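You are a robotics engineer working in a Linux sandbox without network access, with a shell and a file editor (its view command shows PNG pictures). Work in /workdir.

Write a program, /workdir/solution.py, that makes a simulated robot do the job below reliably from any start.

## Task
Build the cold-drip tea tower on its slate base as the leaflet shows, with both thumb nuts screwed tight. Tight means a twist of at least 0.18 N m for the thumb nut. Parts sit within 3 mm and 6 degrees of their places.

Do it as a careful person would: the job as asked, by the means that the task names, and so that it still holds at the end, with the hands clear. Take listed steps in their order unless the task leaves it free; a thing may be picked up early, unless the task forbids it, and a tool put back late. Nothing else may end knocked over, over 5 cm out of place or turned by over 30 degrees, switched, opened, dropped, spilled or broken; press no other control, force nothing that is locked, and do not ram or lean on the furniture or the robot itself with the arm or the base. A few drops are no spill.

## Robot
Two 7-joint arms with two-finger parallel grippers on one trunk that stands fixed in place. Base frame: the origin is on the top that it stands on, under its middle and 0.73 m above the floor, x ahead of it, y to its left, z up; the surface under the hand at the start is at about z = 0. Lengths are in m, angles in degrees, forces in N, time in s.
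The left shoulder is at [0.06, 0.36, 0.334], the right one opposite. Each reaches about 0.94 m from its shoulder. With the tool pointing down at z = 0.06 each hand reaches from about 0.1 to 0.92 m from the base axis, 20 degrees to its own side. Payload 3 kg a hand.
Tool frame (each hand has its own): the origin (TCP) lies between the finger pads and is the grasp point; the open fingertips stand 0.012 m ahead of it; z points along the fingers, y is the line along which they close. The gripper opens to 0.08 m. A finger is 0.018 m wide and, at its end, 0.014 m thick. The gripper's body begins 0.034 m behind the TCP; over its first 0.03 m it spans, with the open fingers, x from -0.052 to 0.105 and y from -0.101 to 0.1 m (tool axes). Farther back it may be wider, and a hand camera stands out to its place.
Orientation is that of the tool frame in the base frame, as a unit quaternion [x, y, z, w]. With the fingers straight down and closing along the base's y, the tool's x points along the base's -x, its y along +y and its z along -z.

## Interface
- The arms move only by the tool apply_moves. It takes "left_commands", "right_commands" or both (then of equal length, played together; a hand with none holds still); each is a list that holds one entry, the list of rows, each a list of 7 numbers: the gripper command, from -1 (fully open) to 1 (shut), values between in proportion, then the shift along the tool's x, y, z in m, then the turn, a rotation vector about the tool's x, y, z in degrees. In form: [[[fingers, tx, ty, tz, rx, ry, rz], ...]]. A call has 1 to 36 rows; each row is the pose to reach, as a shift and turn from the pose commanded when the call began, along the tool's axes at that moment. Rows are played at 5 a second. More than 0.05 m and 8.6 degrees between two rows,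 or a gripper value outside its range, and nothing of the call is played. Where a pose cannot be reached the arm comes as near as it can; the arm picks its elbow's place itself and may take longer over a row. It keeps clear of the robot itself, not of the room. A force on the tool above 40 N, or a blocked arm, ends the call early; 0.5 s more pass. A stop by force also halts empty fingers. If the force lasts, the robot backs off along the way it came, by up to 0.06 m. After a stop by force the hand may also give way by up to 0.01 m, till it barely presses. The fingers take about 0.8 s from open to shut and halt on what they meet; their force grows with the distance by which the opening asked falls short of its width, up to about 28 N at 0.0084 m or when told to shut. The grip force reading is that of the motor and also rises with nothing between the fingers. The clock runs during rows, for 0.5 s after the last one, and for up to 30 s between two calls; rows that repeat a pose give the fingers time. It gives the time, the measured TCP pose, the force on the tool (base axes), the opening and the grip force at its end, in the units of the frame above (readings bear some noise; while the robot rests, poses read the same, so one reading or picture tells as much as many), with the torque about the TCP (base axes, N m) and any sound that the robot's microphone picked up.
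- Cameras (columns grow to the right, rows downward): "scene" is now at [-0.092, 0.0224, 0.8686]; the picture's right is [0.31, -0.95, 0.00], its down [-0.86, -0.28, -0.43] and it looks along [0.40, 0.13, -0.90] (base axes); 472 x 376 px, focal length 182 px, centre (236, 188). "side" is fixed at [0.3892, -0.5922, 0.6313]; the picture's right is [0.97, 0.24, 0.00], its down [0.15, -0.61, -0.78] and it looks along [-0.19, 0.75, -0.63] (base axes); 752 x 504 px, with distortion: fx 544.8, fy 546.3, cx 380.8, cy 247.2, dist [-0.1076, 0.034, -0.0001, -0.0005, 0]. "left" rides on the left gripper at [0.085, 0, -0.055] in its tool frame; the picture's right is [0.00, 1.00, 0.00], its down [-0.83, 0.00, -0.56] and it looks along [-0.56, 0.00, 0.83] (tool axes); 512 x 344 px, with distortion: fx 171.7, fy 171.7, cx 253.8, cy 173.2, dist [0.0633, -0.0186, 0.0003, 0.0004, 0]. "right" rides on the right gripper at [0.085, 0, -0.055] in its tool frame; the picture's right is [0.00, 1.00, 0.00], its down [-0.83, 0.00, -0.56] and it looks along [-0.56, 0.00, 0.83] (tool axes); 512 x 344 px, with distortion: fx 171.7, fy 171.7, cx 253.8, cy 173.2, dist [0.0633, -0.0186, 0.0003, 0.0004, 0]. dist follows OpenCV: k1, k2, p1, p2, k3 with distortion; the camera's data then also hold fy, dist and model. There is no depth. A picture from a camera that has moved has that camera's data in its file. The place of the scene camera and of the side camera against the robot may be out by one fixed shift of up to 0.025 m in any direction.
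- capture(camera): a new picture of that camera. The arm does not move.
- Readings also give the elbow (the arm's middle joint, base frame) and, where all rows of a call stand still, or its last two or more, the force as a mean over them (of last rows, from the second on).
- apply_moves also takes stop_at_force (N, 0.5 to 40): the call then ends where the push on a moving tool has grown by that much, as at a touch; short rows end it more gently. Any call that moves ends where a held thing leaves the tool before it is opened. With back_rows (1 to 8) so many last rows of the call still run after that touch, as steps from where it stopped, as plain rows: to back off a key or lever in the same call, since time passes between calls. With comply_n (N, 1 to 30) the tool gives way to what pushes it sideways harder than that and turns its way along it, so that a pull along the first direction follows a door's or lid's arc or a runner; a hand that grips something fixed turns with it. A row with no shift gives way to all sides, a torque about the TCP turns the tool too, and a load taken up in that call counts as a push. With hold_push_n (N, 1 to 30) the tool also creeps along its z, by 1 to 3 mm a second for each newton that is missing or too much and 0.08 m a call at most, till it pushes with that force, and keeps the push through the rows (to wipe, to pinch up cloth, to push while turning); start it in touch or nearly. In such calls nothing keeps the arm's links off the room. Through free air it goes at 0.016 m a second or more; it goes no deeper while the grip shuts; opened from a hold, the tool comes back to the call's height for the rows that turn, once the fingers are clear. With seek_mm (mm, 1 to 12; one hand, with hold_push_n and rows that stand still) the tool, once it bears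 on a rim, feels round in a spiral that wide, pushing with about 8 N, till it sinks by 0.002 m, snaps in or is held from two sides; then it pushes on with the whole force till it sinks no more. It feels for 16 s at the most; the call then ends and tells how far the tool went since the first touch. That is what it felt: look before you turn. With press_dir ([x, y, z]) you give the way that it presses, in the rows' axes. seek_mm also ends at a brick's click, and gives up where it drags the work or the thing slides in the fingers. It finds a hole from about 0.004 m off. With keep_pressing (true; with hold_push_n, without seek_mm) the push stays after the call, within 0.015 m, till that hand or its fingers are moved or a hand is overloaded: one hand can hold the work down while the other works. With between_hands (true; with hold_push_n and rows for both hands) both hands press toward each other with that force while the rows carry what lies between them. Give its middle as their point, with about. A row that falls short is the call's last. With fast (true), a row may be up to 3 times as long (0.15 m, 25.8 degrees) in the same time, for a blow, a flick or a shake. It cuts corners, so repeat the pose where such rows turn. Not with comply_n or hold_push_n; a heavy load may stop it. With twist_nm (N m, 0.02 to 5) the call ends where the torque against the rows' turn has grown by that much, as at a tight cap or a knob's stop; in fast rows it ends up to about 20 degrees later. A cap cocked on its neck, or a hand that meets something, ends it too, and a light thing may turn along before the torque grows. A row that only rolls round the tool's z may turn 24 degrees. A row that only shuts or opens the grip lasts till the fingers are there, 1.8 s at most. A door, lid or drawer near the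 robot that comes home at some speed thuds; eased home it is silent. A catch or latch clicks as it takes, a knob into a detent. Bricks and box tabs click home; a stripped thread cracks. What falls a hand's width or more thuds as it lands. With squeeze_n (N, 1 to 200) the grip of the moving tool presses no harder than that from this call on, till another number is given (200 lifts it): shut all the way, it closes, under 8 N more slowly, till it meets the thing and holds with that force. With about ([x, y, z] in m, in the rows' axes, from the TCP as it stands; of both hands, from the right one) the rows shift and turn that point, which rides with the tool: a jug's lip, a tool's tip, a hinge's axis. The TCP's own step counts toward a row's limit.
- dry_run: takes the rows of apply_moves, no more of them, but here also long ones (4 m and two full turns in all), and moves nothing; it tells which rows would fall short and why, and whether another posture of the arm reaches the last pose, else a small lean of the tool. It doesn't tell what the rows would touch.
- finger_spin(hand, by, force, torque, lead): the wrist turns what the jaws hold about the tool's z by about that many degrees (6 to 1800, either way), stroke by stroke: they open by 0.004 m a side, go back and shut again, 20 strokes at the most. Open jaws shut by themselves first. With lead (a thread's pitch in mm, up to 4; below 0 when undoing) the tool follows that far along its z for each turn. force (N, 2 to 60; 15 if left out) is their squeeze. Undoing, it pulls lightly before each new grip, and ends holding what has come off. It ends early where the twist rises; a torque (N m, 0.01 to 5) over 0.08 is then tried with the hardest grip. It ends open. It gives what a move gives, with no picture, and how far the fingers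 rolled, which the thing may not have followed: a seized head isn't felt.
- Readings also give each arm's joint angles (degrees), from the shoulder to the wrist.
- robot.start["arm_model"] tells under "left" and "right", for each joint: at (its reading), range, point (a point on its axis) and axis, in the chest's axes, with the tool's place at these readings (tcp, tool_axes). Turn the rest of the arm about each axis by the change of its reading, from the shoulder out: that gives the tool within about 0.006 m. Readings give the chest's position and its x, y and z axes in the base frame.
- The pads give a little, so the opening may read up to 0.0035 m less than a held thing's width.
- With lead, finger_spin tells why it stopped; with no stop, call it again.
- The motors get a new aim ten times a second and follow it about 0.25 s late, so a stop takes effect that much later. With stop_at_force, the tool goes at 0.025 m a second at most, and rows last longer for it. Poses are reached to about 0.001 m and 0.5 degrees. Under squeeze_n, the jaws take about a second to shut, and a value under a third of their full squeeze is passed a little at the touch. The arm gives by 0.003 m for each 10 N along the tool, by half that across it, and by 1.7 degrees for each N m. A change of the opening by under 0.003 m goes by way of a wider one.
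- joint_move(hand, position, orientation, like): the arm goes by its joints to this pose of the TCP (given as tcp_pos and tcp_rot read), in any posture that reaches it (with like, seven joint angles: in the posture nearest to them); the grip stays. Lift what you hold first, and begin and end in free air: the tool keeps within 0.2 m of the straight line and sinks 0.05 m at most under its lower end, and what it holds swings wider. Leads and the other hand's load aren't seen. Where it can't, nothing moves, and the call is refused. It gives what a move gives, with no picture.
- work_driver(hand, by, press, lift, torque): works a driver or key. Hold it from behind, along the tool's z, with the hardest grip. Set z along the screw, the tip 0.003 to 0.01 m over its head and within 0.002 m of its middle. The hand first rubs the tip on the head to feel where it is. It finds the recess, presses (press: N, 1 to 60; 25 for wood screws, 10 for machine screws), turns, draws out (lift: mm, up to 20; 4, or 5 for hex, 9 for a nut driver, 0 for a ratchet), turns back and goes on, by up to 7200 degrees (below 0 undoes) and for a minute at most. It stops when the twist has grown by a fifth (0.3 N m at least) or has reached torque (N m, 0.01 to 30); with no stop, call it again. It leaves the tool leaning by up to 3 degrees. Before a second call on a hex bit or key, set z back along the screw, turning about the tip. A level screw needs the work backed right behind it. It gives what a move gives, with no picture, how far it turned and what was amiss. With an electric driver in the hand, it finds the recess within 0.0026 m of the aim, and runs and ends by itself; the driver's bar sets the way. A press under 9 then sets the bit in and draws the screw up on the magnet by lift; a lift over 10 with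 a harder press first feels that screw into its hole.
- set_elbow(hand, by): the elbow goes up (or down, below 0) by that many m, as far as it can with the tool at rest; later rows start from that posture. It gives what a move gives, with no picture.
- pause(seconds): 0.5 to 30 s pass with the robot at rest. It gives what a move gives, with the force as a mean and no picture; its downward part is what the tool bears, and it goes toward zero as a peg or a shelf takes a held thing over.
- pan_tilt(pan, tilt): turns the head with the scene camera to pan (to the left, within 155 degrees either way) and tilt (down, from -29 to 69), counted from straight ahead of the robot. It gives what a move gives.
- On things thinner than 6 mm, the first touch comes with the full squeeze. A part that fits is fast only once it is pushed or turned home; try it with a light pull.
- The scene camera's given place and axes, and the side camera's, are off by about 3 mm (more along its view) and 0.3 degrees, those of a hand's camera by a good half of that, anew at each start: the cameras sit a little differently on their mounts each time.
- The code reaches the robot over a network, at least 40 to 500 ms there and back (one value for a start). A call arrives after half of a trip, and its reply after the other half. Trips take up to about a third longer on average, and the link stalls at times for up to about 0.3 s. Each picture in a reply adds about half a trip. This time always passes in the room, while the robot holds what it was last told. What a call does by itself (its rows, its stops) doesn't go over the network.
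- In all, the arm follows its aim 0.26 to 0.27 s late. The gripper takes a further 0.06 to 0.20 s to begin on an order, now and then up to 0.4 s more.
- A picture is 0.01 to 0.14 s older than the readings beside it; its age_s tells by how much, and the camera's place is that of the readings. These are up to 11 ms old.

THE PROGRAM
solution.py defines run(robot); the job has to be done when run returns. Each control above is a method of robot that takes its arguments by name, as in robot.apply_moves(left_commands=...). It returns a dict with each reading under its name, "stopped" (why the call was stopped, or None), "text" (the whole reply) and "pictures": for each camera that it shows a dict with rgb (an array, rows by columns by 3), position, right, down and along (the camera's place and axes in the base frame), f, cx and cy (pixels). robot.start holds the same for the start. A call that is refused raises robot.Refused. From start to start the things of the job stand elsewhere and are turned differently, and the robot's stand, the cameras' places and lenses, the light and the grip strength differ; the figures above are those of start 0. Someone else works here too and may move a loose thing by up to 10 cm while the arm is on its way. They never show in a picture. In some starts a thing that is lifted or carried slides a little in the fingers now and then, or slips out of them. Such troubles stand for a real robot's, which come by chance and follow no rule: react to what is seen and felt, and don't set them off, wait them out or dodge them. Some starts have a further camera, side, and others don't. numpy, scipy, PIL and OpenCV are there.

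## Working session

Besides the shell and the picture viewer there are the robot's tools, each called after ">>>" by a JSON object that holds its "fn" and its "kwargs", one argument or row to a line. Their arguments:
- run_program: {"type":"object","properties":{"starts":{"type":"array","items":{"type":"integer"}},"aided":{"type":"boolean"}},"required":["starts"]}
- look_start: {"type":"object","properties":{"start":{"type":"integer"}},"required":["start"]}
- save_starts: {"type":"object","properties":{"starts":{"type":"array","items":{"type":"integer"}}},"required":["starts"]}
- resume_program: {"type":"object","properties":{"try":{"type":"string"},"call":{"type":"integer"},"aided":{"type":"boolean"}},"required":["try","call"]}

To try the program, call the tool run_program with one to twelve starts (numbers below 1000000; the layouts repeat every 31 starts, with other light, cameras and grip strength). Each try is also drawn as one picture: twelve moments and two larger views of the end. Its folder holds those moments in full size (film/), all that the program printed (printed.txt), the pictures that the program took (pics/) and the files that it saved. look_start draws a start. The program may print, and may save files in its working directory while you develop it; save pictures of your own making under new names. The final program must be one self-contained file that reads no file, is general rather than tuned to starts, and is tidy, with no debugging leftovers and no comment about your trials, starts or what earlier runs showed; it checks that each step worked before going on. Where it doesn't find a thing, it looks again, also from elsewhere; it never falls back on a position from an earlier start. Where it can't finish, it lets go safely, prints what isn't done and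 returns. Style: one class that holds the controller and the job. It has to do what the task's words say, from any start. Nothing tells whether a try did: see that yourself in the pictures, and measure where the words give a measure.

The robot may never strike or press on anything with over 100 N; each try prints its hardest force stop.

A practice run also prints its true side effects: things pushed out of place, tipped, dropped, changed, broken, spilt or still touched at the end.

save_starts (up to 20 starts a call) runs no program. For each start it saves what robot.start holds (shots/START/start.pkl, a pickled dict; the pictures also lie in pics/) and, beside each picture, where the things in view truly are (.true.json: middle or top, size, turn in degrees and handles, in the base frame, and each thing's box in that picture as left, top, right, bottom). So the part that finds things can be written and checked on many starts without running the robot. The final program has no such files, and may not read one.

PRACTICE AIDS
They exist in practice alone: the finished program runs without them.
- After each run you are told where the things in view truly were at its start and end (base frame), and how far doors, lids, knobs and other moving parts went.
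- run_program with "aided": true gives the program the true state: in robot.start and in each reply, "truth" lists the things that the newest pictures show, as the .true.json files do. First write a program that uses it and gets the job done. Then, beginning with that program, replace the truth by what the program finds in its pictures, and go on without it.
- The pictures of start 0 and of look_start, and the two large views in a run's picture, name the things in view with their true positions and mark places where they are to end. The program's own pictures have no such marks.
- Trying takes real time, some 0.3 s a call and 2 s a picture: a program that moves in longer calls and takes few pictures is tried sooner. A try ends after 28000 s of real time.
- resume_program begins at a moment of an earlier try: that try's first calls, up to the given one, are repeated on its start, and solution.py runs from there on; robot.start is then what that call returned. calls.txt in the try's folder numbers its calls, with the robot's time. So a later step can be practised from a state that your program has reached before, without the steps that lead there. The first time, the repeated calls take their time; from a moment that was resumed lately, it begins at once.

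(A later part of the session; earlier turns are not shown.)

View /workdir/runs/048_start1022/film.png

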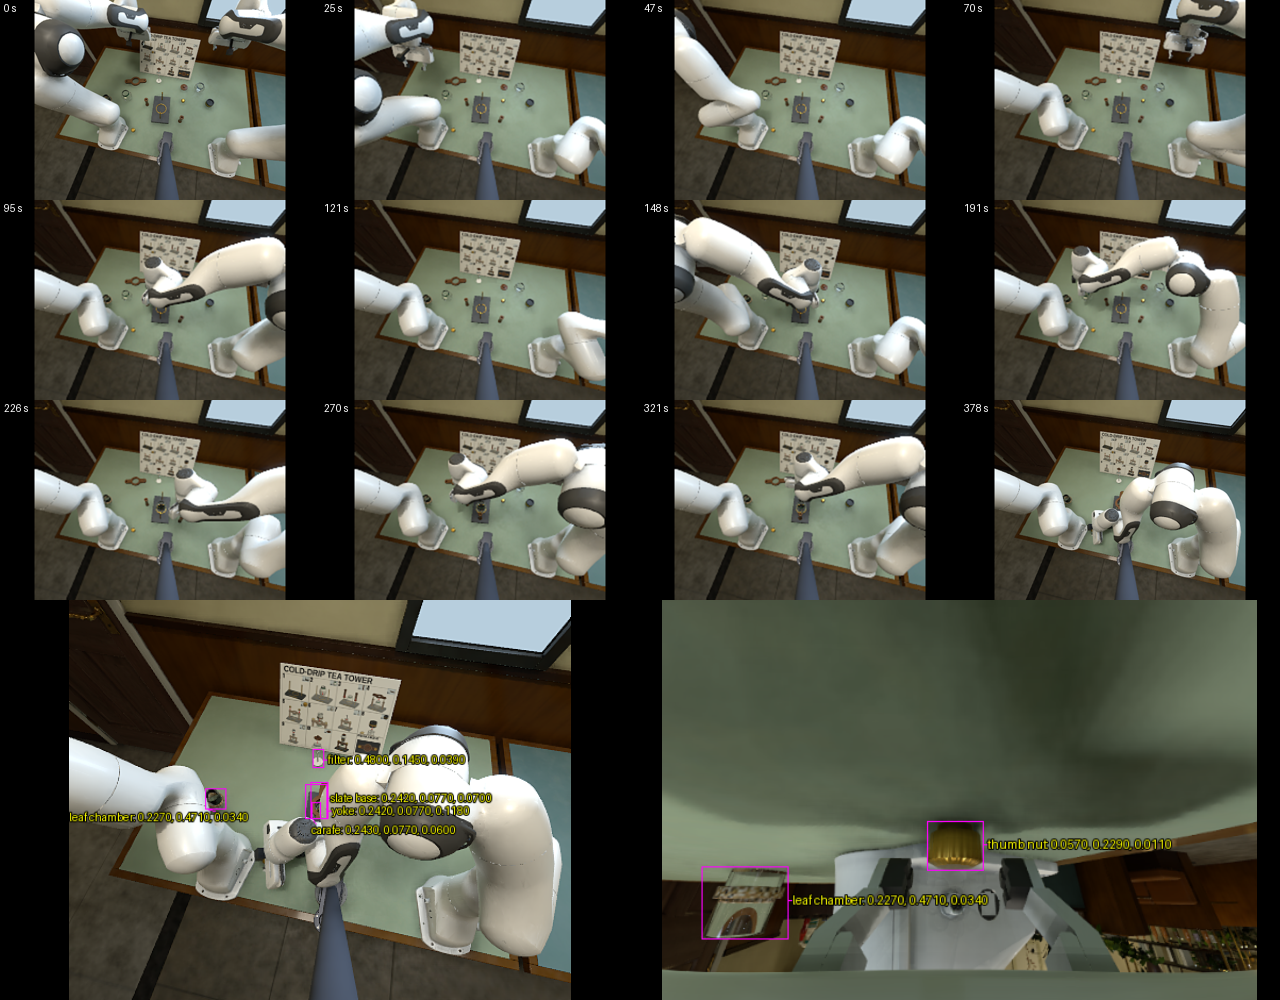

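```bash
cd /workdir && ls src dev tmp | head -100 && wc -l src/* && cat src/a_head.py src/b_shapes.py src/c_init.py
```

```text
dev:
aided1.py
build.sh
close.py
data.py
ed.py
f.sh
fake.py
final.sh
geo.py
harness.py
lg.sh
lib0.py
m_api.py
m_closeups.py
m_drop.py
m_drop2.py
m_drop3.py
m_drop4.py
m_fine.py
m_globe.py
m_guard.py
m_guard2.py
m_guard3.py
m_ins.py
m_nut.py
m_one.py
m_right.py
m_right2.py
m_room.py
m_rub.py
m_two.py
m_yoke.py
motion.py
moves.py
pr.sh
res.sh
res2.sh
sb.sh
sheet.py
ss.py
survey1.py
truth.py
tune.py
vis.py
y.sh

src:
a_head.py
b_shapes.py
c_init.py
d_motion.py
e_vision.py
f_world.py
g_job.py
h_main.py
z_run.py.txt

tmp:
a.png
b.png
basefit.py
bm.py
c.png
col.py
d.png
det.py
e.py
e1.py
e10.py
e2.py
e3.py
e4.py
e5.py
e6.py
e7.py
e8.py
e9.py
f1.py
f2.py
f3.py
f4.py
fall.py
fall2.py
fall3.py
fall4.py
fall5.py
final_1.py
g1.py
g2.py
g3.py
g4.py
g5.py
g6.py
gp.pkl
gp.py
gp2.py
gp3.py
guard.py
guard2.py
   44 src/a_head.py
   96 src/b_shapes.py
   19 src/c_init.py
  265 src/d_motion.py
  237 src/e_vision.py
  364 src/f_world.py
  402 src/g_job.py
  193 src/h_main.py
    4 src/z_run.py.txt
 1624 total
"""Builds the cold-drip tea tower with two arms and their hand cameras."""
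import cv2
import numpy as np
from scipy.spatial.transform import Rotation

HANDS = ("left", "right")
SIDE = {"left": 1.0, "right": -1.0}
SHOULDER = {hand: np.array([0.06, 0.36 * SIDE[hand], 0.334]) for hand in HANDS}
LINKS = np.array([(0, 0, 0), (0, 0, 0), (0, 0, .316), (.0825, 0, 0), (-.0825, 0, .384), (0, 0, 0), (-.088, 0, .207)])
UP = np.array([0.0, 0.0, 1.0])
ALL_ROUND = np.arange(0.0, 360, 10)

# Balls that cover the right arm, and mirrored the left: link, centre in the link's frame, radius.  Link 6 is the tool.
ARM_BALLS = (
    [(0, 0, y, 0, .066) for y in (-.065, .065)]
    + [(2, 0, 0, z, .066) for z in (-.2, -.1)]
    + [(3, 0, y, 0, .068) for y in (-.05, .05)]
    + [(4, 0, 0, z, .07) for z in (-.3, -.22)]
    + [(4, 0, y, z, r) for y, z, r in ((.04, -.14, .06), (.07, -.07, .055), (.075, 0, .062), (0, 0, .062))]
    + [(5, -.088, 0, z, .058) for z in (-.01, .035)]
    + [(6, 0, 0, -.14, .05), (6, 0, .07, -.138, .034), (6, 0, -.07, -.138, .034)]
    + [(6, 0, y, -.098, .032) for y in np.linspace(-.075, .075, 7)]
    + [(6, 0, y, -.07, .025) for y in np.linspace(-.08, .08, 7)]
    + [(6, x, y, -.044, .01) for x in (-.011, .011) for y in np.linspace(-.092, .092, 14)]
    + [(6, x, y, z, r) for y in (-.018, .018) for x, z, r in ((-.043, -.052, .0115), (-.037, -.072, .022), (-.037, -.095, .022))]
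    + [(6, .094, 0, -.068, .022), (6, .065, 0, -.085, .012), (6, .045, 0, -.096, .012)]
)
# Balls of one finger: distance from its pad, place along the tool's z, radius.
FINGER_BALLS = ((.007, .004, .008), (.009, -.006, .009), (.014, -.017, .011), (.015, -.027, .012))
# Convex pieces of one finger as its camera sees them; a corner is (half width, distance from the pad, tool z).
HAND_HULLS = (((.0095, 0, .0125), (.0095, .0145, .0125), (.0095, 0, -.007), (.0095, .0145, -.007)),
              ((.0095, .008, -.005), (.0095, .0145, -.005), (.011, .016, -.028), (.011, .027, -.026)),
              ((.011, .002, -.03), (.011, .027, -.026), (.011, 0, -.038), (.011, .027, -.038)))
PALM_EDGE = np.array([0.018, 0, -0.0365])
MOUNT_SLACK = np.array([.002, .002, .002, .003, .003, .003])
CAMERA = np.array([[0.085, 0, -0.055], [-0.56, 0, 0.83]])
# How far a fit may move a thing that stands on the table, and a little more for what the arm's readings miss.
FLAT = np.array([.002, .002, 0, 0, 0, .02])
STEADY = np.array([0, 0, .001, .002, .002, 0])
# Where a part feels for its seat, in turn: mm along the tool's x (what its camera judges worst) and y, and a yaw in degrees.
NUDGES = np.array([(0, 0, 0), (1.1, 0, 0), (-1.1, 0, 0), (0, .5, .5), (0, -.5, -.5), (.5, -1.1, .5), (-.5, 1.1, -.5),
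                   (2.2, .5, 0), (-2.2, -.5, 0), (-1, -1.2, .5), (1, 1.2, -.5), (2.2, -.9, -.5), (-2.2, .9, .5),
                   (3.3, 0, 0), (-3.3, 0, 0), (0, 2.2, 1), (0, -2.2, -1), (1.6, 2.2, 0), (-1.6, -2.2, 0),
                   (1.6, -2.2, 0), (-1.6, 2.2, 0)]) * (0.001, 0.001, 1)

# Each part in mm: radius, height, lowest place of the fingertips on it, width between the pads.
PARTS = {
    "yoke": (39, 14, 2.5, 13.5), "drip valve": (27, 40, 20, 53.5), "pillar": (13.5, 90, 74, 26),
    "leaf chamber": (29.5, 68, 44, 49), "carafe": (36, 80, 64, 47), "water globe": (36, 74, 63, 51),
    "lid": (28, 27, 13.5, 16.5), "filter": (21, 78, 66, 12.5), "thumb nut": (13.5, 21, 4.5, 26),
}
PARTS = {kind: np.array(sizes) / 1000 for kind, sizes in PARTS.items()}
# The leaflet's steps: the part, its place along the base, and the height of its foot as it enters and at rest.
STEPS = (
    ("carafe", 0, .024, .020), ("pillar", -.07, .139, .020), ("pillar", .07, .139, .020), ("yoke", 0, .139, .110),
    ("thumb nut", -.07, .139, .131), ("thumb nut", .07, .139, .131), ("leaf chamber", 0, .124, .104),
    ("filter", 0, .172, .109), ("drip valve", 0, .172, .164), ("water globe", 0, .204, .194), ("lid", 0, .268, .261),
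)
# Where things are set out on the table, and how far a fallen one can roll.
TABLE, WHOLE_TABLE = (-0.05, 0.68, -0.47, 0.66), (-0.05, 0.77, -0.59, 0.66)
# Where each camera stands to see the whole table: x, y, yaw.
SURVEY = {"left": ((.47, .42, 0), (.25, .45, 0), (.2, .1, -45), (.45, .12, -20)), "right": ((.45, -.2, 0), (.2, -.15, 45))}
LEANS = (0, 15, -15, 25, -25, -30, 35, -35, 45, 50, 55, 60)
LIFT = 0.1
# The nuts: the height of a tight one's foot, the height of the grip on it, and its thread's lead in mm.
NUT_TIGHT, NUT_GRIP, LEAD = 0.124, 0.144, 1.25

# What the cameras see of each thing: a colour and its drums, in mm.  A drum is (x, half length, half width, radius,
# foot, top); a negative radius makes it a hole.
SHAPES = {
    "base": {"grey": [(0, 99.7, 59.8, 0, 0, 20)],
             "brass": [(0, 0, 0, 36.4, 22, 23), (0, 0, 0, -33.6, 22, 23), (-70, 0, 0, 3.7, 20, 138), (70, 0, 0, 3.7, 20, 138)]},
    "carafe": {"dark": [(0, 0, 0, 23.7, 67.8, 80)]},
    "pillar": {"wood": [(0, 0, 0, 13.3, 1.5, 8.3), (0, 0, 0, 9.6, 8.3, 82.8), (0, 0, 0, 13.3, 82.8, 89.5)]},
    "yoke": {"wood": [(0, 0, 0, 39, 0, 14), (0, 70, 0, 17, 0, 14), (0, 0, 0, -26, 0, 14)]},
    "thumb nut": {"brass": [(0, 0, 0, 9.7, 0, 5.6), (0, 0, 0, 13.4, 5.6, 18.8), (0, 0, 0, 11.6, 18.8, 20.2),
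                            (0, 0, 0, 9.5, 20.2, 21.6)]},
    "leaf chamber": {"dark": [(0, 0, 0, 24.9, 65, 68)], "cork": [(0, 0, 0, 29, 20.2, 32.5)]},
    "filter": {"white": [(0, 0, 0, 20.6, 4.3, 7.8)]},
    "drip valve": {"solid": [(0, 0, 0, 20.5, 0, 9.2), (0, 0, 0, 26.9, 9.2, 40.6)]},
    "water globe": {"dark": [(0, 0, 0, 25.7, 64.2, 73.7)]},
    "lid": {"wood": [(0, 0, 0, 22, 0, 8.6), (0, 0, 0, 27.9, 8.6, 12), (0, 0, 0, 8.5, 12, 27)]},
}
# How each thing is told from the rest: the step of the search in mm, the yaws to try, and level loops of
# (colour, share of the loop that shows it, or below 0 that must not, x, half length, half width, radius, height).
SIGNS = {
    "base": (12, range(0, 180, 12), [("grey", .8, 0, 90, 50, 0, 20), ("grey", -.6, 0, 100, 60, 12, 12)]),
    "leaflet": (10, range(-12, 13, 3), [("pale", .9, -88, 0, 205, 0, 14), ("pale", -.8, -106, 0, 205, 0, 0),
                                        ("pale", .9, -50, 0, 205, 0, 80)]),
    "carafe": (4, [0], [("dark", .8, 0, 0, 0, 22.5, 76), ("dark", -.9, 0, 0, 0, 11, 76), ("green", .3, 0, 0, 0, 23, 71),
                        ("blue", -.4, 0, 0, 0, 23, 71), ("wood", -.5, 0, 0, 0, 22.5, 76)]),
    "pillar": (5, [0], [("wood", .9, 0, 0, 0, 9, 88), ("wood", .9, 0, 0, 0, 4, 60), ("wood", .9, 0, 0, 0, 4, 30),
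                        ("wood", .9, 0, 0, 0, 8, 5), ("wood", -.9, 0, 0, 0, 21, 88), ("wood", -.9, 0, 0, 0, 26, 5)]),
    "yoke": (7, range(0, 180, 12), [("wood", .9, 0, 0, 0, 32.5, 12), ("wood", -.8, 0, 0, 0, 10, 7),
                                    ("wood", .9, -62, 16, 0, 8, 12), ("wood", .9, 62, 16, 0, 8, 12),
                                    ("wood", -.6, 0, 50, 0, 52, 7)]),
    "thumb nut": (5, [0], [("brass", .9, 0, 0, 0, 3, 15), ("brass", .9, 0, 0, 0, 9.5, 15), ("brass", -.3, 0, 0, 0, 24, 12),
                           ("table", .7, 0, 0, 0, 24, 12)]),
    "leaf chamber": (4, [0], [("dark", .7, 0, 0, 0, 23.5, 66), ("cork", .5, 0, 0, 0, 27.5, 27), ("cork", -.8, 0, 0, 0, 39, 27),
                              ("wood", -.4, 0, 0, 0, 23.5, 66), ("grey", -.6, 0, 0, 0, 20, 40), ("wood", -.4, 0, 0, 0, 10, 27)]),
    "filter": (6, [0], [("white", .8, 0, 0, 0, 15, 5), ("white", -.6, 0, 0, 0, 29, 3)]),
    "drip valve": (6, [0], [("grey", .8, 0, 0, 0, 21, 40), ("grey", .8, 0, 0, 0, 9, 40), ("grey", -.6, 0, 0, 0, 36, 38),
                            ("solid", .9, 0, 0, 0, 21, 14)]),
    "water globe": (4, [0], [("dark", .7, 0, 0, 0, 24.5, 71), ("dark", -.9, 0, 0, 0, 12, 71), ("blue", .25, 0, 0, 0, 25, 68),
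                             ("green", -.6, 0, 0, 0, 25, 68), ("wood", -.5, 0, 0, 0, 24.5, 71)]),
    "lid": (6, [0], [("wood", .9, 0, 0, 0, 22, 11), ("wood", .9, 0, 0, 0, 9, 11), ("wood", -.6, 0, 0, 0, 38, 9)]),
}

# The tilts at which a fallen part comes to rest; for each, in mm, the height of its middle and the grip's place on its axis.
# A lid that is let go at its least tilt tips upright by itself.
RESTS = {
    "carafe": {90: (36, 79)}, "pillar": {90: (13.5, 88)}, "thumb nut": {90: (13.5, 17), 180: (10.5, 12)},
    "filter": {101: (14, 74)}, "water globe": {58: (36, 78)}, "leaf chamber": {76: (32, 62), 90: (29.5, 62), 180: (34, 6)},
    "drip valve": {47: (28.5, 32), 90: (27, 30), 180: (20, 14)}, "lid": {62: (27.5, 10), 142: (16, 10), 180: (13.5, 10)},
}
# How fallen parts look, by kind and tilt.  A last number tilts a loop.
SHAPES.update({
    ("carafe", 90): {"green": [(0, 0, 0, 24, 68, 77.5)]},
    **{("leaf chamber", tilt): {"cork": SHAPES["leaf chamber"]["cork"]} for tilt in RESTS["leaf chamber"]},
    ("filter", 101): {"pale": [(0, 0, 0, 20.6, 1, 7), (0, 0, 0, 2.3, 7, 67), (0, 0, 0, 6.2, 67, 78)]},
})
SIGNS.update({
    ("carafe", 90): (5, range(0, 360, 15), [("green", .6, 33, 0, 0, 23.5, 36, 90), ("green", -.6, 12, 0, 20, 1, 36),
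                                            ("dark", .4, -38, 0, 0, 29, 36, 90)]),
    ("pillar", 90): (7, range(0, 180, 12), [("wood", .9, 0, 36, 0, 4, 13), ("wood", -.5, 0, 40, 0, 22, 10),
                                            ("table", .7, 0, 40, 0, 22, 10)]),
    **{("leaf chamber", tilt): (4, range(0, 360, 12), [
        ("cork", .7, -8, 0, 0, 27.5, 30, tilt), ("cork", -.5, 20, 6, 12, 4, 40), ("wood", -1, -8, 0, 0, 27.5, 30, tilt),
        ("edge", .7, 33, 0, 0, 24, 30 + rise, tilt), ("edge", .7, -31, 0, 0, 22, 30 - rise / 2, tilt),
        ("edge", -.9, -51, 0, 18, 3, 30)]) for tilt, rise in ((76, 10), (90, 0))},
    ("leaf chamber", 180): (4, [0], [("cork", .7, 0, 0, 0, 27.5, 43), ("cork", -.8, 0, 0, 0, 39, 43), ("edge", .7, 0, 0, 0, 23, 66),
                                     ("wood", -.6, 0, 0, 0, 12, 43), ("grey", -.6, 0, 0, 0, 20, 40)]),
    ("drip valve", 90): (6, [0], [("solid", .9, 0, 0, 0, 17, 35), ("brass", .2, 0, 0, 0, 14, 45), ("grey", .3, 0, 0, 0, 17, 40),
                                  ("solid", -.7, 0, 0, 0, 46, 27)]),
    ("filter", 101): (5, range(0, 360, 10), [("pale", .8, -33, 0, 0, 13, 20, 101), ("pale", .7, 32, 0, 0, 3, 8),
                                             ("pale", .5, 0, 22, 0, 1, 14), ("table", .8, 10, 18, 0, 15, 10),
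                                             ("pale", -.4, -33, 0, 0, 32, 20)]),
    ("water globe", 58): (5, range(0, 360, 15), [("blue", .6, 26, 0, 0, 25.5, 52, 58), ("blue", -.6, -5, 0, 0, 12, 33),
                                                 ("table", .6, 0, 0, 0, 55, 30)]),
})


class TeaTower:
    def __init__(self, robot):
        self.robot = robot
        self.state = dict(robot.start)
        self.limits = np.radians(robot.start["arm_model"]["left"]["range"])
        self.order = {hand: self.pose(hand) for hand in HANDS}
        self.opening = {hand: 0.08 for hand in HANDS}
        self.load = {hand: None for hand in HANDS}
        self.mount = {hand: np.zeros(6) for hand in HANDS}
        self.leaflet = None
        self.base = None
        self.loose = []
        self.built = []
        self.held = None
        self.barred = []
        self.decoys = []
        self.upset = set()
```

```bash
cd /workdir && cat src/d_motion.py
```

```text
    # ------------------------------------------------------------------ kinematics

    @staticmethod
    def turn(axis, angle):
        """Rotation matrices about y or z, for any array of angles in radians."""
        c, s = np.cos(angle), np.sin(angle)
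        o, l = np.zeros_like(c), np.ones_like(c)
        rows = (c, -s, o, s, c, o, o, o, l) if axis == "z" else (c, o, s, o, l, o, -s, o, c)
        return np.stack(rows, -1).reshape(np.shape(angle) + (3, 3))

    def attitude(self, yaw, lean=0.0):
        """The tool pointing down, turned by yaw; a positive lean raises its camera."""
        yaw, lean = np.broadcast_arrays(np.radians(yaw), np.radians(lean))
        return self.turn("z", yaw) @ self.turn("y", np.pi + lean)

    @staticmethod
    def yaw_and_lean(rot):
        return np.degrees(np.arctan2(-rot[0, 1], rot[1, 1])), np.degrees(np.arctan2(rot[2, 0], -rot[2, 2]))

    @staticmethod
    def bearing(hand, point):
        offset = np.asarray(point)[..., :2] - SHOULDER[hand][:2]
        return np.degrees(np.arctan2(offset[..., 1], offset[..., 0]))

    def twist(self, hand, point, yaw):
        """The yaw counted from the arm's own direction, within the range of the last joint."""
        middle = -45 * SIDE[hand]
        return (yaw - self.bearing(hand, point) - middle + 180) % 360 - 180 + middle

    def frames(self, hand, joints):
        """Origins (n, 7, 3) and axes (n, 7, 3, 3) of the links for n postures."""
        origin = np.tile(SHOULDER[hand], (len(joints), 1))
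        axes = np.tile(np.eye(3), (len(joints), 1, 1))
        origins, rotations = [], []
        for i, link in enumerate(LINKS):
            origin = origin + axes @ link
            axes = axes @ (self.turn("y", joints[:, i]) if i % 2 else self.turn("z", -SIDE[hand] * joints[:, i]))
            origins.append(origin)
            rotations.append(axes)
        return np.stack(origins, 1), np.stack(rotations, 1)

    def solve(self, hand, joints, points, rots, rounds):
        """The postures nearest to the given ones that reach the poses, and their room to the joint limits."""
        low, high = self.limits.T
        for _ in range(rounds + 1):
            origins, axes = self.frames(hand, joints)
            spin = -SIDE[hand] * axes[:, :, :, 2]
            spin[:, 1::2] = axes[:, 1::2, :, 1]
            jacobian = np.concatenate([np.cross(spin, origins[:, 6:] - origins), 0.3 * spin], 2)
            error = np.hstack([points - origins[:, 6],
                               0.3 * Rotation.from_matrix(rots @ axes[:, 6].transpose(0, 2, 1)).as_rotvec()])
            for _ in range(2):
                square = jacobian.transpose(0, 2, 1) @ jacobian + 1e-5 * np.eye(6)
                step = (jacobian @ np.linalg.solve(square, error[..., None]))[..., 0]
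                held = ((joints <= low) & (step < 0)) | ((joints >= high) & (step > 0))
                if not held.any():
                    break
                jacobian[held] = 0
            joints = np.clip(joints + step / np.maximum(1, np.abs(step).max(1, keepdims=True) / 0.4), low, high)
        room = np.degrees(np.minimum(joints - low, high - joints))
        room[:, 3] = np.minimum(room[:, 3], np.degrees(joints[:, 3]) - 40)
        return joints, np.where(np.linalg.norm(error, axis=1) < 0.002, room.min(1), -90.0)

    def posture(self, hand, points, yaws, leans):
        """Elbow-up postures for the poses, and their room to the joint limits in degrees."""
        seed = np.tile([0.0, 10, 0, 130, 0, 40, 0], (len(points), 1))
        seed[:, 0] = -SIDE[hand] * self.bearing(hand, points)
        seed[:, 6] = SIDE[hand] * self.twist(hand, points, yaws)
        rots = self.attitude(yaws, leans)
        joints, room = self.solve(hand, np.radians(seed), points, rots, 14)
        for who, point, rot in self.barred:
            room[(who == hand) & (np.linalg.norm((points - point)[:, :2], axis=1) < 0.03) & ((rots * rot).sum((1, 2)) > 2.9)] = -90
        return joints, room

    # ------------------------------------------------------------------ clearance

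    def balls(self, hand, joints, opening, load=None):
        """Centres (n, m, 3) and radii (m) of the balls that cover the arm and its load."""
        rows = ARM_BALLS + [(6, 0, s * (opening / 2 + y), z, r) for s in (-1, 1) for y, z, r in FINGER_BALLS]
        rows = np.vstack([np.multiply(rows, (1, 1, -SIDE[hand], 1, 1)), *((6, *ball) for ball in load or [])])
        origins, axes = self.frames(hand, joints)
        link = rows[:, 0].astype(int)
        return origins[:, link] + np.einsum("nmij,mj->nmi", axes[:, link], rows[:, 1:4]), rows[:, 4]

    @staticmethod
    def distance(points, solids):
        """Distance from points to the nearest upright solid (x, y, yaw, half x, half y, rounding, foot, top)."""
        nearest = np.full(points.shape[:-1], np.inf)
        for x, y, yaw, half_x, half_y, rounding, foot, top in solids:
            dx, dy = points[..., 0] - x, points[..., 1] - y
            if half_x or half_y:
                c, s = np.cos(np.radians(yaw)), np.sin(np.radians(yaw))
                dx, dy = np.abs(c * dx + s * dy) - half_x, np.abs(c * dy - s * dx) - half_y
                across = np.hypot(np.maximum(dx, 0), np.maximum(dy, 0)) + np.minimum(np.maximum(dx, dy), 0) - rounding
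            else:
                across = np.hypot(dx, dy) - rounding
            along = np.maximum(foot - points[..., 2], points[..., 2] - top)
            outside = np.hypot(np.maximum(across, 0), np.maximum(along, 0))
            nearest = np.minimum(nearest, outside + np.minimum(np.maximum(across, along), 0))
        return nearest

    @staticmethod
    def stand():
        """The mast and the arms' feet, with the room that the robot keeps round them."""
        solids = [(0, 0, 0, 0, 0, .055, 0, .09), (-.02, 0, 0, .09, .03, 0, .08, .11)]
        solids += [(-0.15 * (z + .075), 0, 0, 0, 0, .025 if z < .34 else .008, z, z + .05) for z in np.arange(.1, .8, .05)]
        for x, y, _ in SHOULDER.values():
            solids += [(x, y, 0, 0, 0, .064, 0, .3), (x - .085, y, 0, .07, .095, 0, 0, .03), (x - .07, y, 0, .07, .07, 0, 0, .13),
                       (x, y, 0, 0, 0, .096, .03, .14), (x, y, 0, 0, 0, .072, 0, .06)]
        return solids

    def robot_solids(self, hand, other_joints=None):
        """The stand and the other arm, with the room that the robot keeps round it."""
        other = HANDS[hand == "left"]
        centres, radii = self.balls(other, self.joints(other)[None] if other_joints is None else other_joints, 0.08)
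        return self.stand() + [(x, y, 0, 0, 0, r, z - .8 * r, z + .8 * r) for (x, y, z), r in zip(centres[0], radii + .008) if r > .032]

    def clearance(self, hand, joints, solids, opening, load=None):
        """For each posture, the gap between the moving arm and the solids, the table or its own shoulder."""
        centres, radii = self.balls(hand, joints, opening, load)
        arm, fingers = slice(len(ARM_BALLS)), slice(len(ARM_BALLS), len(ARM_BALLS) + 2 * len(FINGER_BALLS))
        gaps = self.distance(centres[:, 4:], solids) - radii[4:]
        table = centres[:, arm, 2] - radii[arm]
        own = np.linalg.norm(centres[:, 8:, None] - centres[:, None, :4], axis=3) - radii[8:, None] - radii[:4] + 0.03
        # The robot keeps its fingers further from its stand than the rest of the hand.
        kept = 0.5 * (self.distance(centres[:, fingers], self.stand()) - radii[fingers])
        return np.hstack([gaps, table, own.min(2), kept]).min(1)

    # ------------------------------------------------------------------ moving

    def call(self, control, **arguments):
        reply = getattr(self.robot, control)(**arguments)
        self.state.update(reply)
        return reply

    def pose(self, hand):
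        return np.array(self.state[hand + "_tcp_pos"]), Rotation.from_quat(self.state[hand + "_tcp_rot"]).as_matrix()

    def joints(self, hand):
        return np.radians(self.state[hand + "_joint angles"])

    def play(self, hand, poses, **options):
        """Moves the tool through the poses, one row each; returns why it was stopped, or None.

        Rows count from the pose last ordered, which the arm meets only to about a millimetre, so that pose is kept.
        """
        grip = float(np.clip(1 - self.opening[hand] / 0.04, -1, 1))
        for first in range(0, len(poses), 36):
            point, rot = self.order[hand]
            part = poses[first:first + 36]
            rows = [[grip, *(rot.T @ (p - point)).tolist(), *Rotation.from_matrix(rot.T @ r).as_rotvec(degrees=True).tolist()]
                    for p, r in part]
            stopped = self.call("apply_moves", **{hand + "_commands": [rows]}, **options)["stopped"]
            miss = self.gap(self.pose(hand), part[-1])
            self.order[hand] = self.pose(hand) if stopped or miss > 0.0025 or "comply_n" in options else part[-1]
            self.check_grip(hand)
            if stopped or miss > 0.008:
                return stopped or "not there"
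        return None

    @staticmethod
    def gap(a, b):
        """How far apart two poses are, with a turn counted as the way of a point 0.1 m off its axis."""
        return max(np.linalg.norm(a[0] - b[0]), 0.1 * Rotation.from_matrix(a[1].T @ b[1]).magnitude())

    def check_grip(self, hand):
        """Notices a part that has left the fingers."""
        if self.held and self.held["hand"] == hand:
            part = self.held["part"]
            if self.state[hand + "_gripper_force"] < 3 or self.state[hand + "_grip_width"] < self.held["plan"]["hold"][2] - 0.006:
                self.load[hand] = self.held = None
                self.lose(part, "slipped out of the fingers")

    def line(self, start, end, step):
        """Poses along a straight line, no more than step apart."""
        turn = Rotation.from_matrix(start[1].T @ end[1]).as_rotvec()
        count = int(max(np.linalg.norm(end[0] - start[0]) / step, np.linalg.norm(turn) / 0.1) + 0.999) or 1
        return [(start[0] + (end[0] - start[0]) * t, start[1] @ Rotation.from_rotvec(turn * t).as_matrix())
                for t in np.arange(1, count + 1) / count]

    def slide(self, hand, point, rot=None, step=0.02, **options):
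        end = np.array(point, float), self.order[hand][1] if rot is None else rot
        return self.play(hand, self.line(self.order[hand], end, step), **options)

    def within_reach(self, hand, way):
        """Pushes rows of (radius, bearing, height, twist, lean) out or in till the wrist can follow."""
        way = way.copy()
        twist, lean = np.radians(way[:, 3]), np.radians(way[:, 4])
        out = np.sin(lean) * np.cos(twist)
        flat = np.sqrt(1 - out ** 2)
        rise = way[:, 2] + 0.207 * np.cos(lean) + 0.088 * out * np.cos(lean) / flat - 0.334
        aside = (0.207 + 0.088 * out / flat) * np.sin(lean) * np.sin(twist)
        near, far = (np.sqrt(np.maximum(reach ** 2 - rise ** 2 - aside ** 2, 0.01)) for reach in (0.24, 0.69))
        offset = 0.207 * out - 0.088 * flat
        way[:, 0] = np.clip(way[:, 0], near - offset, far - offset)
        return way

    def polar(self, hand, point, yaw, lean):
        radius = np.linalg.norm(point[:2] - SHOULDER[hand][:2])
        return np.array([radius, self.bearing(hand, point), point[2], self.twist(hand, point, yaw), lean])

    def sweep(self, hand, corners, step):
        """Poses along arcs round the shoulder through the corners, easing into each."""
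        ways = []
        for a, b in zip(corners, corners[1:]):
            change = b - a
            length = np.linalg.norm([change[0], np.radians(change[1]) * max(a[0], b[0]), change[2]])
            angle = np.hypot(change[1] + change[3], change[4])
            if length > 1e-4 or angle > 0.1:
                count = int(1.2 * max(length / step, angle / 7.5)) + 2
                t = np.arange(1, count + 1) / count
                ways.append(a + np.outer(t - 0.19 * np.sin(2 * np.pi * t) / (2 * np.pi), change))
        way = np.vstack(ways) if ways else corners[-1][None]
        way[:-1] = self.within_reach(hand, way[:-1])
        bearing = np.radians(way[:, 1])
        points = np.column_stack([SHOULDER[hand][0] + way[:, 0] * np.cos(bearing),
                                  SHOULDER[hand][1] + way[:, 0] * np.sin(bearing), way[:, 2]])
        return list(zip(points, self.attitude(way[:, 1] + way[:, 3], way[:, 4])))

    def follow(self, hand, joints, poses):
        """The postures that the arm is expected to pass, or None where it could not follow."""
        passed, least = [], None
        for point, rot in poses:
            joints, room = self.solve(hand, joints.reshape(1, 7), point[None], rot[None], 3)
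            least = np.clip(room[0] - 3, -60, 0) if least is None else least
            if room[0] < least:
                return None
            passed.append(joints[0])
        return np.array(passed)

    def route(self, hand, point, yaw, lean, solids):
        """The lowest way over everything to the pose; failing that, the one with the widest gap."""
        start = self.polar(hand, self.order[hand][0], *self.yaw_and_lean(self.order[hand][1]))
        end = self.polar(hand, point, yaw, lean)
        step = 0.028 if self.load[hand] else 0.04
        best, widest = None, -np.inf
        heights = [z for z in np.arange(0.1, 0.5, 0.04) if z > min(start[2], end[2])]
        for radius, height in [(None, None)] + [(radius, z) for radius in (None, 0.33, 0.5, 0.62) for z in heights]:
            corners = [start, end]
            if height is not None:
                over = np.array(corners)
                over[:, 2] = np.maximum(height, over[:, 2])
                middle = [] if radius is None else [np.array([radius, *corner[1:]]) for corner in over]
                corners = [start, *self.within_reach(hand, np.array([over[0], *middle, over[1]])), end]
            poses = [self.order[hand]]
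            for pose in self.sweep(hand, corners, step):
                poses += self.line(poses[-1], pose, 0.044) if self.apart(poses[-1], pose) else [pose]
            joints = self.follow(hand, self.joints(hand), poses)
            if joints is None:
                continue
            gaps = self.clearance(hand, joints, solids, self.opening[hand], self.load[hand])
            points = np.array([p for p, _ in poses])
            away = np.minimum(np.linalg.norm(points - points[0], axis=1) * 0.3 + gaps[0],
                              np.linalg.norm(points - points[-1], axis=1) * 0.3 + gaps[-1])
            tight = gaps < np.minimum(0.025, away - 0.002)
            if not tight.any():
                return poses[1:]
            if gaps[tight].min() > max(widest, min(0.002, gaps[0] - 0.003)):
                best, widest = poses[1:], gaps[tight].min()
        return best

    @staticmethod
    def apart(a, b):
        return np.linalg.norm(a[0] - b[0]) > 0.045 or Rotation.from_matrix(a[1].T @ b[1]).magnitude() > 0.14
```

```bash
cd /workdir && cat src/e_vision.py
```

```text
    # ------------------------------------------------------------------ pictures

    def project(self, view, points, mount=None):
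        """Pixels of points in the base frame, allowing for how the camera sits on its mount."""
        mount = self.mount[view["hand"]] if mount is None else mount
        axes = cv2.Rodrigues(mount[3:])[0] @ np.array([view["right"], view["down"], view["along"]])
        local = (points @ axes.T - (axes @ view["position"] + mount[:3])).astype(points.dtype)
        depth = np.maximum(local[..., 2], 1e-4)
        x, y = local[..., 0] / depth, local[..., 1] / depth
        k1, k2, p1, p2, _ = map(float, view["dist"])
        square = np.minimum(x * x + y * y, 4.4)
        scale = 1 + square * (k1 + k2 * square) + 2 * np.clip(p1 * y + p2 * x, -0.01, 0.01)
        return np.stack([(x * scale + p2 * square) * view["f"] + view["cx"] - 0.5,
                         (y * scale + p1 * square) * view["fy"] + view["cy"] - 0.5], -1)

    @staticmethod
    def sample(image, pixels):
        """The image's values at an (n, m, 2) array of pixels; zero outside it."""
        return cv2.remap(image, np.clip(pixels, -9, 9999).astype(np.float32), None, cv2.INTER_LINEAR)

    def develop(self, hand, picture, tool, opening):
        """Adds to a picture what the hand leaves free of it and how well each pixel matches each colour."""
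        view = dict(picture, hand=hand, tool=tool, rgb=picture["rgb"].astype(np.float32))
        free = np.ones(view["rgb"].shape[:2], np.float32)
        for corners in HAND_HULLS:
            for side in (-1, 1):
                local = np.array([(x * half, side * (y + opening / 2), z) for half, y, z in corners for x in (-1, 1)])
                pixels = self.project(view, tool[0] + local @ tool[1].T)
                cv2.fillConvexPoly(free, cv2.convexHull(np.round(pixels).astype(np.int32)), 0)
        free[int(self.project(view, tool[0] + tool[1] @ PALM_EDGE)[1]):] = 0
        view["free"] = cv2.erode(free, np.ones((3, 3)), borderValue=0)

        logs = np.log(cv2.GaussianBlur(view["rgb"], (0, 0), 0.6) + 6)
        tints = np.dstack([logs[..., 0] - logs[..., 1], logs[..., 2] - logs[..., 1], logs.mean(2)])
        spots = self.project(view, np.stack(np.meshgrid(np.arange(0, .56, .005), np.arange(-.42, .62, .005), 0.0), -1)[:, :, 0])
        ground = self.sample(tints, spots)[self.sample(view["free"], spots) > 0.9]
        ground = ground if len(ground) > 200 else tints[free > 0]
        greenish = ground[(ground[:, 0] < -0.03) & (ground[:, 1] < -0.06)]
        tints -= np.median(greenish if len(greenish) > 50 else ground, axis=0)
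        groove = cv2.morphologyEx(tints[..., 2], cv2.MORPH_BLACKHAT, np.ones((23, 23)))
        bare = (np.abs(tints[..., 0] - 0.01) < 0.06) & (np.abs(tints[..., 1] + 0.06) < 0.12) & (groove < 0.2) & (free > 0)
        bare = cv2.erode(bare.astype(np.float32), np.ones((3, 3)))[..., None]
        table = cv2.stackBlur(bare * tints, (61, 61)) / (cv2.stackBlur(bare, (61, 61))[..., None] + 0.01)
        red, blue, light = np.moveaxis(tints - table, 2, 0)

        def above(values, low, high):
            return np.clip((values - low) / (high - low), 0, 1)

        neutral = above(blue + 0.5 * red, 0.07, 0.15) * above(red, -0.03, 0.03) * above(red, 0.27, 0.2)
        colours = {
            "wood": above(red, 0.15, 0.3) * above(red + 0.5 * blue, 0.04, 0.14),
            "brass": above(blue, -0.12, -0.3) * above(red, 0.06, 0.14) * above(red + 0.5 * blue, 0.22, 0.12),
            "cork": above(red, 0.07, 0.15) * above(blue, 0.06, 0) * above(blue, -0.45, -0.3) * above(red, 0.42, 0.32),
            "green": above(red, -0.06, -0.2) * above(blue, 0.04, -0.02),
            "blue": above(blue - red, 0.12, 0.3) * above(red, 0.03, -0.03) * above(blue, 0.02, 0.1),
            "grey": neutral * above(light, 0.1, -0.1),
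            "white": neutral * above(light, 0, 0.2),
            "pale": above(red, 0.04, 0.09) * above(red, 0.3, 0.22) * above(blue, -0.06, 0),
            "dark": above(groove, 0.1, 0.6),
            "edge": above(cv2.morphologyEx(tints[..., 2], cv2.MORPH_GRADIENT, np.ones((3, 3))), 0.05, 0.16),
            "table": above(np.abs(red), 0.11, 0.06) * above(blue, 0.1, 0.05) * above(blue, -0.3, -0.2),
        }
        colours["solid"] = np.maximum(colours["grey"], np.maximum(colours["brass"], above(light, -0.7, -1.1)))
        view["colours"] = {name: (image * view["free"]).astype(np.float32) for name, image in colours.items()}
        return view

    def likeness(self, loops, views, spots):
        """How much the pictures look like a thing's loops at each of the spots (x, y, yaw)."""
        cos, sin = (f(np.radians(spots[:, 2:])).astype(np.float32) for f in (np.cos, np.sin))
        product, shown = np.ones((len(views), len(spots))), np.ones((len(views), len(spots)))
        for colour, share, *sizes in loops:
            x, half_x, half_y, radius, height = np.array(sizes[:5]) / 1000
            loop = self.loop(0, half_x, half_y, radius, int(6 + 250 * (radius + half_x + half_y)))
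            loop = (loop @ self.turn("y", np.radians(sum(sizes[5:]))).T + (x, 0, height)).astype(np.float32)
            points = np.empty((len(spots), len(loop), 3), np.float32)
            points[..., 0] = spots[:, :1] + cos * loop[:, 0] - sin * loop[:, 1]
            points[..., 1] = spots[:, 1:2] + sin * loop[:, 0] + cos * loop[:, 1]
            points[..., 2] = loop[:, 2]
            for i, view in enumerate(views):
                pixels = self.project(view, points)
                free = self.sample(view["free"], pixels).sum(1)
                mean = self.sample(view["colours"][colour], pixels).sum(1) / (free + 1e-3)
                product[i] *= np.clip(mean / share + (share < 0), 0.04, 1)
                shown[i] = np.minimum(shown[i], (free / len(loop)) ** 2)
        return (np.sqrt(product) * shown).sum(0) / (shown.sum(0) + 0.15)

    def search(self, signs, views, window, avoid=(), count=1):
        """The likeliest spots for a thing in a window (left, right, low y, high y), as (likeness, spot)."""
        step, yaws, loops = signs
        step /= 1000
        grid = np.stack(np.meshgrid(np.arange(window[0], window[1], step), np.arange(window[2], window[3], step), yaws), -1)
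        spots = grid.reshape(-1, 3)
        spots = spots[self.distance(spots * (1, 1, 0) + 0.005 * UP, avoid) > 0.008]
        if not len(spots):
            return []
        # The first loop alone weeds out most spots.
        for tested in (loops[:1], loops):
            scores = np.concatenate([self.likeness(tested, views, part) for part in np.array_split(spots, len(spots) // 3000 + 1)])
            kept = scores >= min(0.25, 0.9 * scores.max())
            spots, scores = spots[kept], scores[kept]
        fine = np.linspace(-1, 1, 7)
        nudges = np.stack(np.meshgrid(fine * step, fine * step, fine * (yaws[1] - yaws[0]) if yaws[1:] else 0), -1).reshape(-1, 3)
        found = []
        for _ in range(count + 3):
            near = spots[np.argmax(scores)] + nudges
            values = self.likeness(loops, views, near)
            spot = np.average(near, axis=0, weights=np.exp(60 * (values - values.max())))
            found.append((values.max(), spot))
            scores[np.linalg.norm(spots[:, :2] - spot[:2], axis=1) < 0.027] = 0
        return sorted(found, key=lambda item: -item[0])[:count]

    # ------------------------------------------------------------------ outlines

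    @staticmethod
    def loop(x, half_x, half_y, radius, count):
        """Evenly spaced points round a rectangle with rounded corners, in the plane z = 0."""
        angle = np.linspace(0.001, 2 * np.pi + 0.001, 241)
        normal = np.column_stack([np.cos(angle), np.sin(angle), 0 * angle])
        path = np.sign(normal) * (half_x, half_y, 0) + radius * normal + (x, 0, 0)
        length = np.r_[0, np.cumsum(np.linalg.norm(np.diff(path, axis=0), axis=1))]
        return np.column_stack([np.interp((np.arange(count) + 0.3) / count * length[-1], length, c) for c in path.T])

    @staticmethod
    def covered(drums, eye, points, before=False):
        """Whether the rays from the eye through the points meet the drums; with before, ahead of the points."""
        feet, tops = drums[:, 4], drums[:, 5]
        levels = np.concatenate([feet + 1e-6, tops - 1e-6, np.arange(feet.min() + 1e-4, tops.max(), 0.0025)])
        rays = points - eye
        # Each ray is tried at those levels, and where it passes nearest to the axis.
        shares = np.column_stack([(levels - eye[2]) / rays[:, 2:], -rays[:, :2] @ eye[:2] / (rays[:, :2] ** 2).sum(1)])
        xs, ys, zs = (eye[i] + rays[:, i:i + 1] * shares for i in range(3))
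        inside = np.zeros(shares.shape, bool)
        for x, half_x, half_y, radius, foot, top in drums[np.argsort(drums[:, 3] < 0, kind="stable")]:
            span = (zs > foot) & (zs < top)
            gap = np.hypot(np.maximum(np.abs(xs[span] - x) - half_x, 0), np.maximum(np.abs(ys[span]) - half_y, 0))
            inside[span] = inside[span] | (gap <= radius) if radius >= 0 else inside[span] & (gap > -radius)
        return (inside & (shares < (0.992 if before else np.inf))).any(1)

    def outline(self, drums, eye):
        """Points on the outline of the drums as seen from the eye, and their outward directions."""
        points, tangents = [], []
        for x, half_x, half_y, radius, foot, top in drums:
            radius = abs(radius)
            rim = self.loop(x, half_x, half_y, radius, int(30 + 1500 * radius + 1000 * (half_x + half_y)))
            along = np.roll(rim, 1, axis=0) - np.roll(rim, -1, axis=0)
            for z in (foot, top):
                points.append(rim + z * UP)
                tangents.append(along)
            away = np.hypot(eye[0] - x, eye[1])
            if away > radius and not half_x:
                heights = np.arange(foot + 0.002, top, 0.003)
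                for angle in np.arctan2(eye[1], eye[0] - x) + np.arccos(radius / away) * np.array([-1, 1]):
                    points.append(np.outer(heights, UP) + (x + radius * np.cos(angle), radius * np.sin(angle), 0))
                    tangents.append(np.tile(UP, (len(heights), 1)))
        points = np.vstack(points)
        across = np.cross(np.vstack(tangents), points - eye)
        across /= np.linalg.norm(across, axis=1, keepdims=True)
        sign = self.covered(drums, eye, points - 3e-4 * across) * 1.0 - self.covered(drums, eye, points + 3e-4 * across)
        return points[sign != 0], (across * sign[:, None])[sign != 0]

    def edges(self, shape, place, view, reach):
        """For the outline of a shape at a place: its points, the edge pixels found near them, normals and weights."""
        steps = np.arange(-reach - 3, reach + 3.1, 0.5)
        eye = place[1].T @ (view["position"] - place[0])
        found = [np.zeros((0, 8))]
        for colour, drums in shape.items():
            points, across = self.outline(np.array(drums) / 1000, eye)
            # The slate's lower edges are lost in its shadow.
            shown = (points[:, 2] > 0.019) | (colour != "grey")
            for other in shape:
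                if other not in (colour, "dark"):
                    shown &= ~self.covered(np.array(shape[other]) / 1000, eye, points, before=True)
            if not shown.any():
                continue
            points, across = points[shown], across[shown]
            pixels = self.project(view, place[0] + points @ place[1].T)
            normals = self.project(view, place[0] + (points + 1e-4 * across) @ place[1].T) - pixels
            normals /= np.linalg.norm(normals, axis=1, keepdims=True) + 1e-9
            lines = pixels[:, None] + steps[:, None] * normals[:, None]
            rgb, match, free = (self.sample(image, lines) for image in (view["rgb"], view["colours"][colour], view["free"]))
            slope = np.linalg.norm(rgb[:, 4:-2] - rgb[:, 2:-4], axis=2) / (rgb.mean((1, 2))[:, None] + 30)
            gate = np.clip(match[:, :-6] - match[:, 6:], 0, 1) * (np.minimum(free[:, :-6], free[:, 6:]) > 0.9)
            offsets = steps[3:-3]
            best = np.argmax(np.minimum(slope, 0.5) * gate * np.exp(-0.5 * (offsets / reach) ** 2), axis=1)
            offset = offsets[best]
            for _ in range(3):
                pull = slope ** 3 * np.exp(-0.5 * ((offsets - offset[:, None]) / 0.9) ** 2) + 1e-12
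                offset = pull @ offsets / pull.sum(1)
            each = np.arange(len(best))
            weight = np.minimum(2 * gate[each, best], 1) * np.minimum(slope[each, best] / 0.15, 1)
            seen = free[:, len(steps) // 2] > 0.9
            found.append(np.column_stack([points, pixels + offset[:, None] * normals, normals, weight])[seen])
        return np.vstack(found)

    def fit(self, shape, place, views, slack, reaches=(5, 2.5, 2), pivot=np.zeros(3), level=False, calibrate=False):
        """Moves a shape, within the slack of each of its six freedoms, till its outline lies on the pictures' edges.

        Returns the place and the share of the outline that was met.  The freedoms count along the shape's own axes,
        or with level along the base frame's.  With calibrate, the cameras' mounts move too.
        """
        spread = np.concatenate([slack, [0.5, 0.5], np.tile(MOUNT_SLACK, 2) * calibrate])
        change = np.zeros(len(spread))

        def shifted(change):
            shift, spin = change[:6].reshape(2, 3) @ (place[1] if level else np.eye(3))
            turn = cv2.Rodrigues(spin)[0]
            return self.joined(place, (shift + pivot - turn @ pivot, turn))

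        def misses(change, edges):
            origin, axes = shifted(change)
            parts = []
            for view, edge in zip(views, edges):
                i = HANDS.index(view["hand"])
                pixels = self.project(view, origin + edge[:, :3] @ axes.T, self.mount[view["hand"]] + change[8 + 6 * i:14 + 6 * i])
                parts.append(((edge[:, 3:5] - pixels) * edge[:, 5:7]).sum(1) - change[6 + i])
            return np.concatenate(parts)

        loose = np.flatnonzero(spread)
        mounts = dict(self.mount)
        for reach in reaches:
            self.mount = {hand: mounts[hand] + change[8 + 6 * i:14 + 6 * i] for i, hand in enumerate(HANDS)}
            edges = [self.edges(shape, shifted(change), view, reach) for view in views]
            self.mount = mounts
            weights = np.concatenate([edge[:, 7] for edge in edges])
            miss = misses(change, edges)
            slopes = np.column_stack([miss - misses(change + 0.01 * spread * (np.arange(len(spread)) == i), edges)
                                      for i in loose]) * 100
            step = np.zeros(len(loose))
            for width in np.geomspace(reach, 0.35 * reach, 5):
                trust = weights / (1 + ((miss - slopes @ step) / width) ** 2) ** 2
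                step = np.linalg.solve((slopes.T * trust) @ slopes + np.eye(len(loose)),
                                       (slopes.T * trust) @ miss - change[loose] / spread[loose])
            change[loose] += step * spread[loose]
        self.mount = {hand: mounts[hand] + change[8 + 6 * i:14 + 6 * i] for i, hand in enumerate(HANDS)}
        met = weights * (np.abs(miss - slopes @ step) < 1)
        return shifted(change), met.sum() / max(len(met), 30)
```

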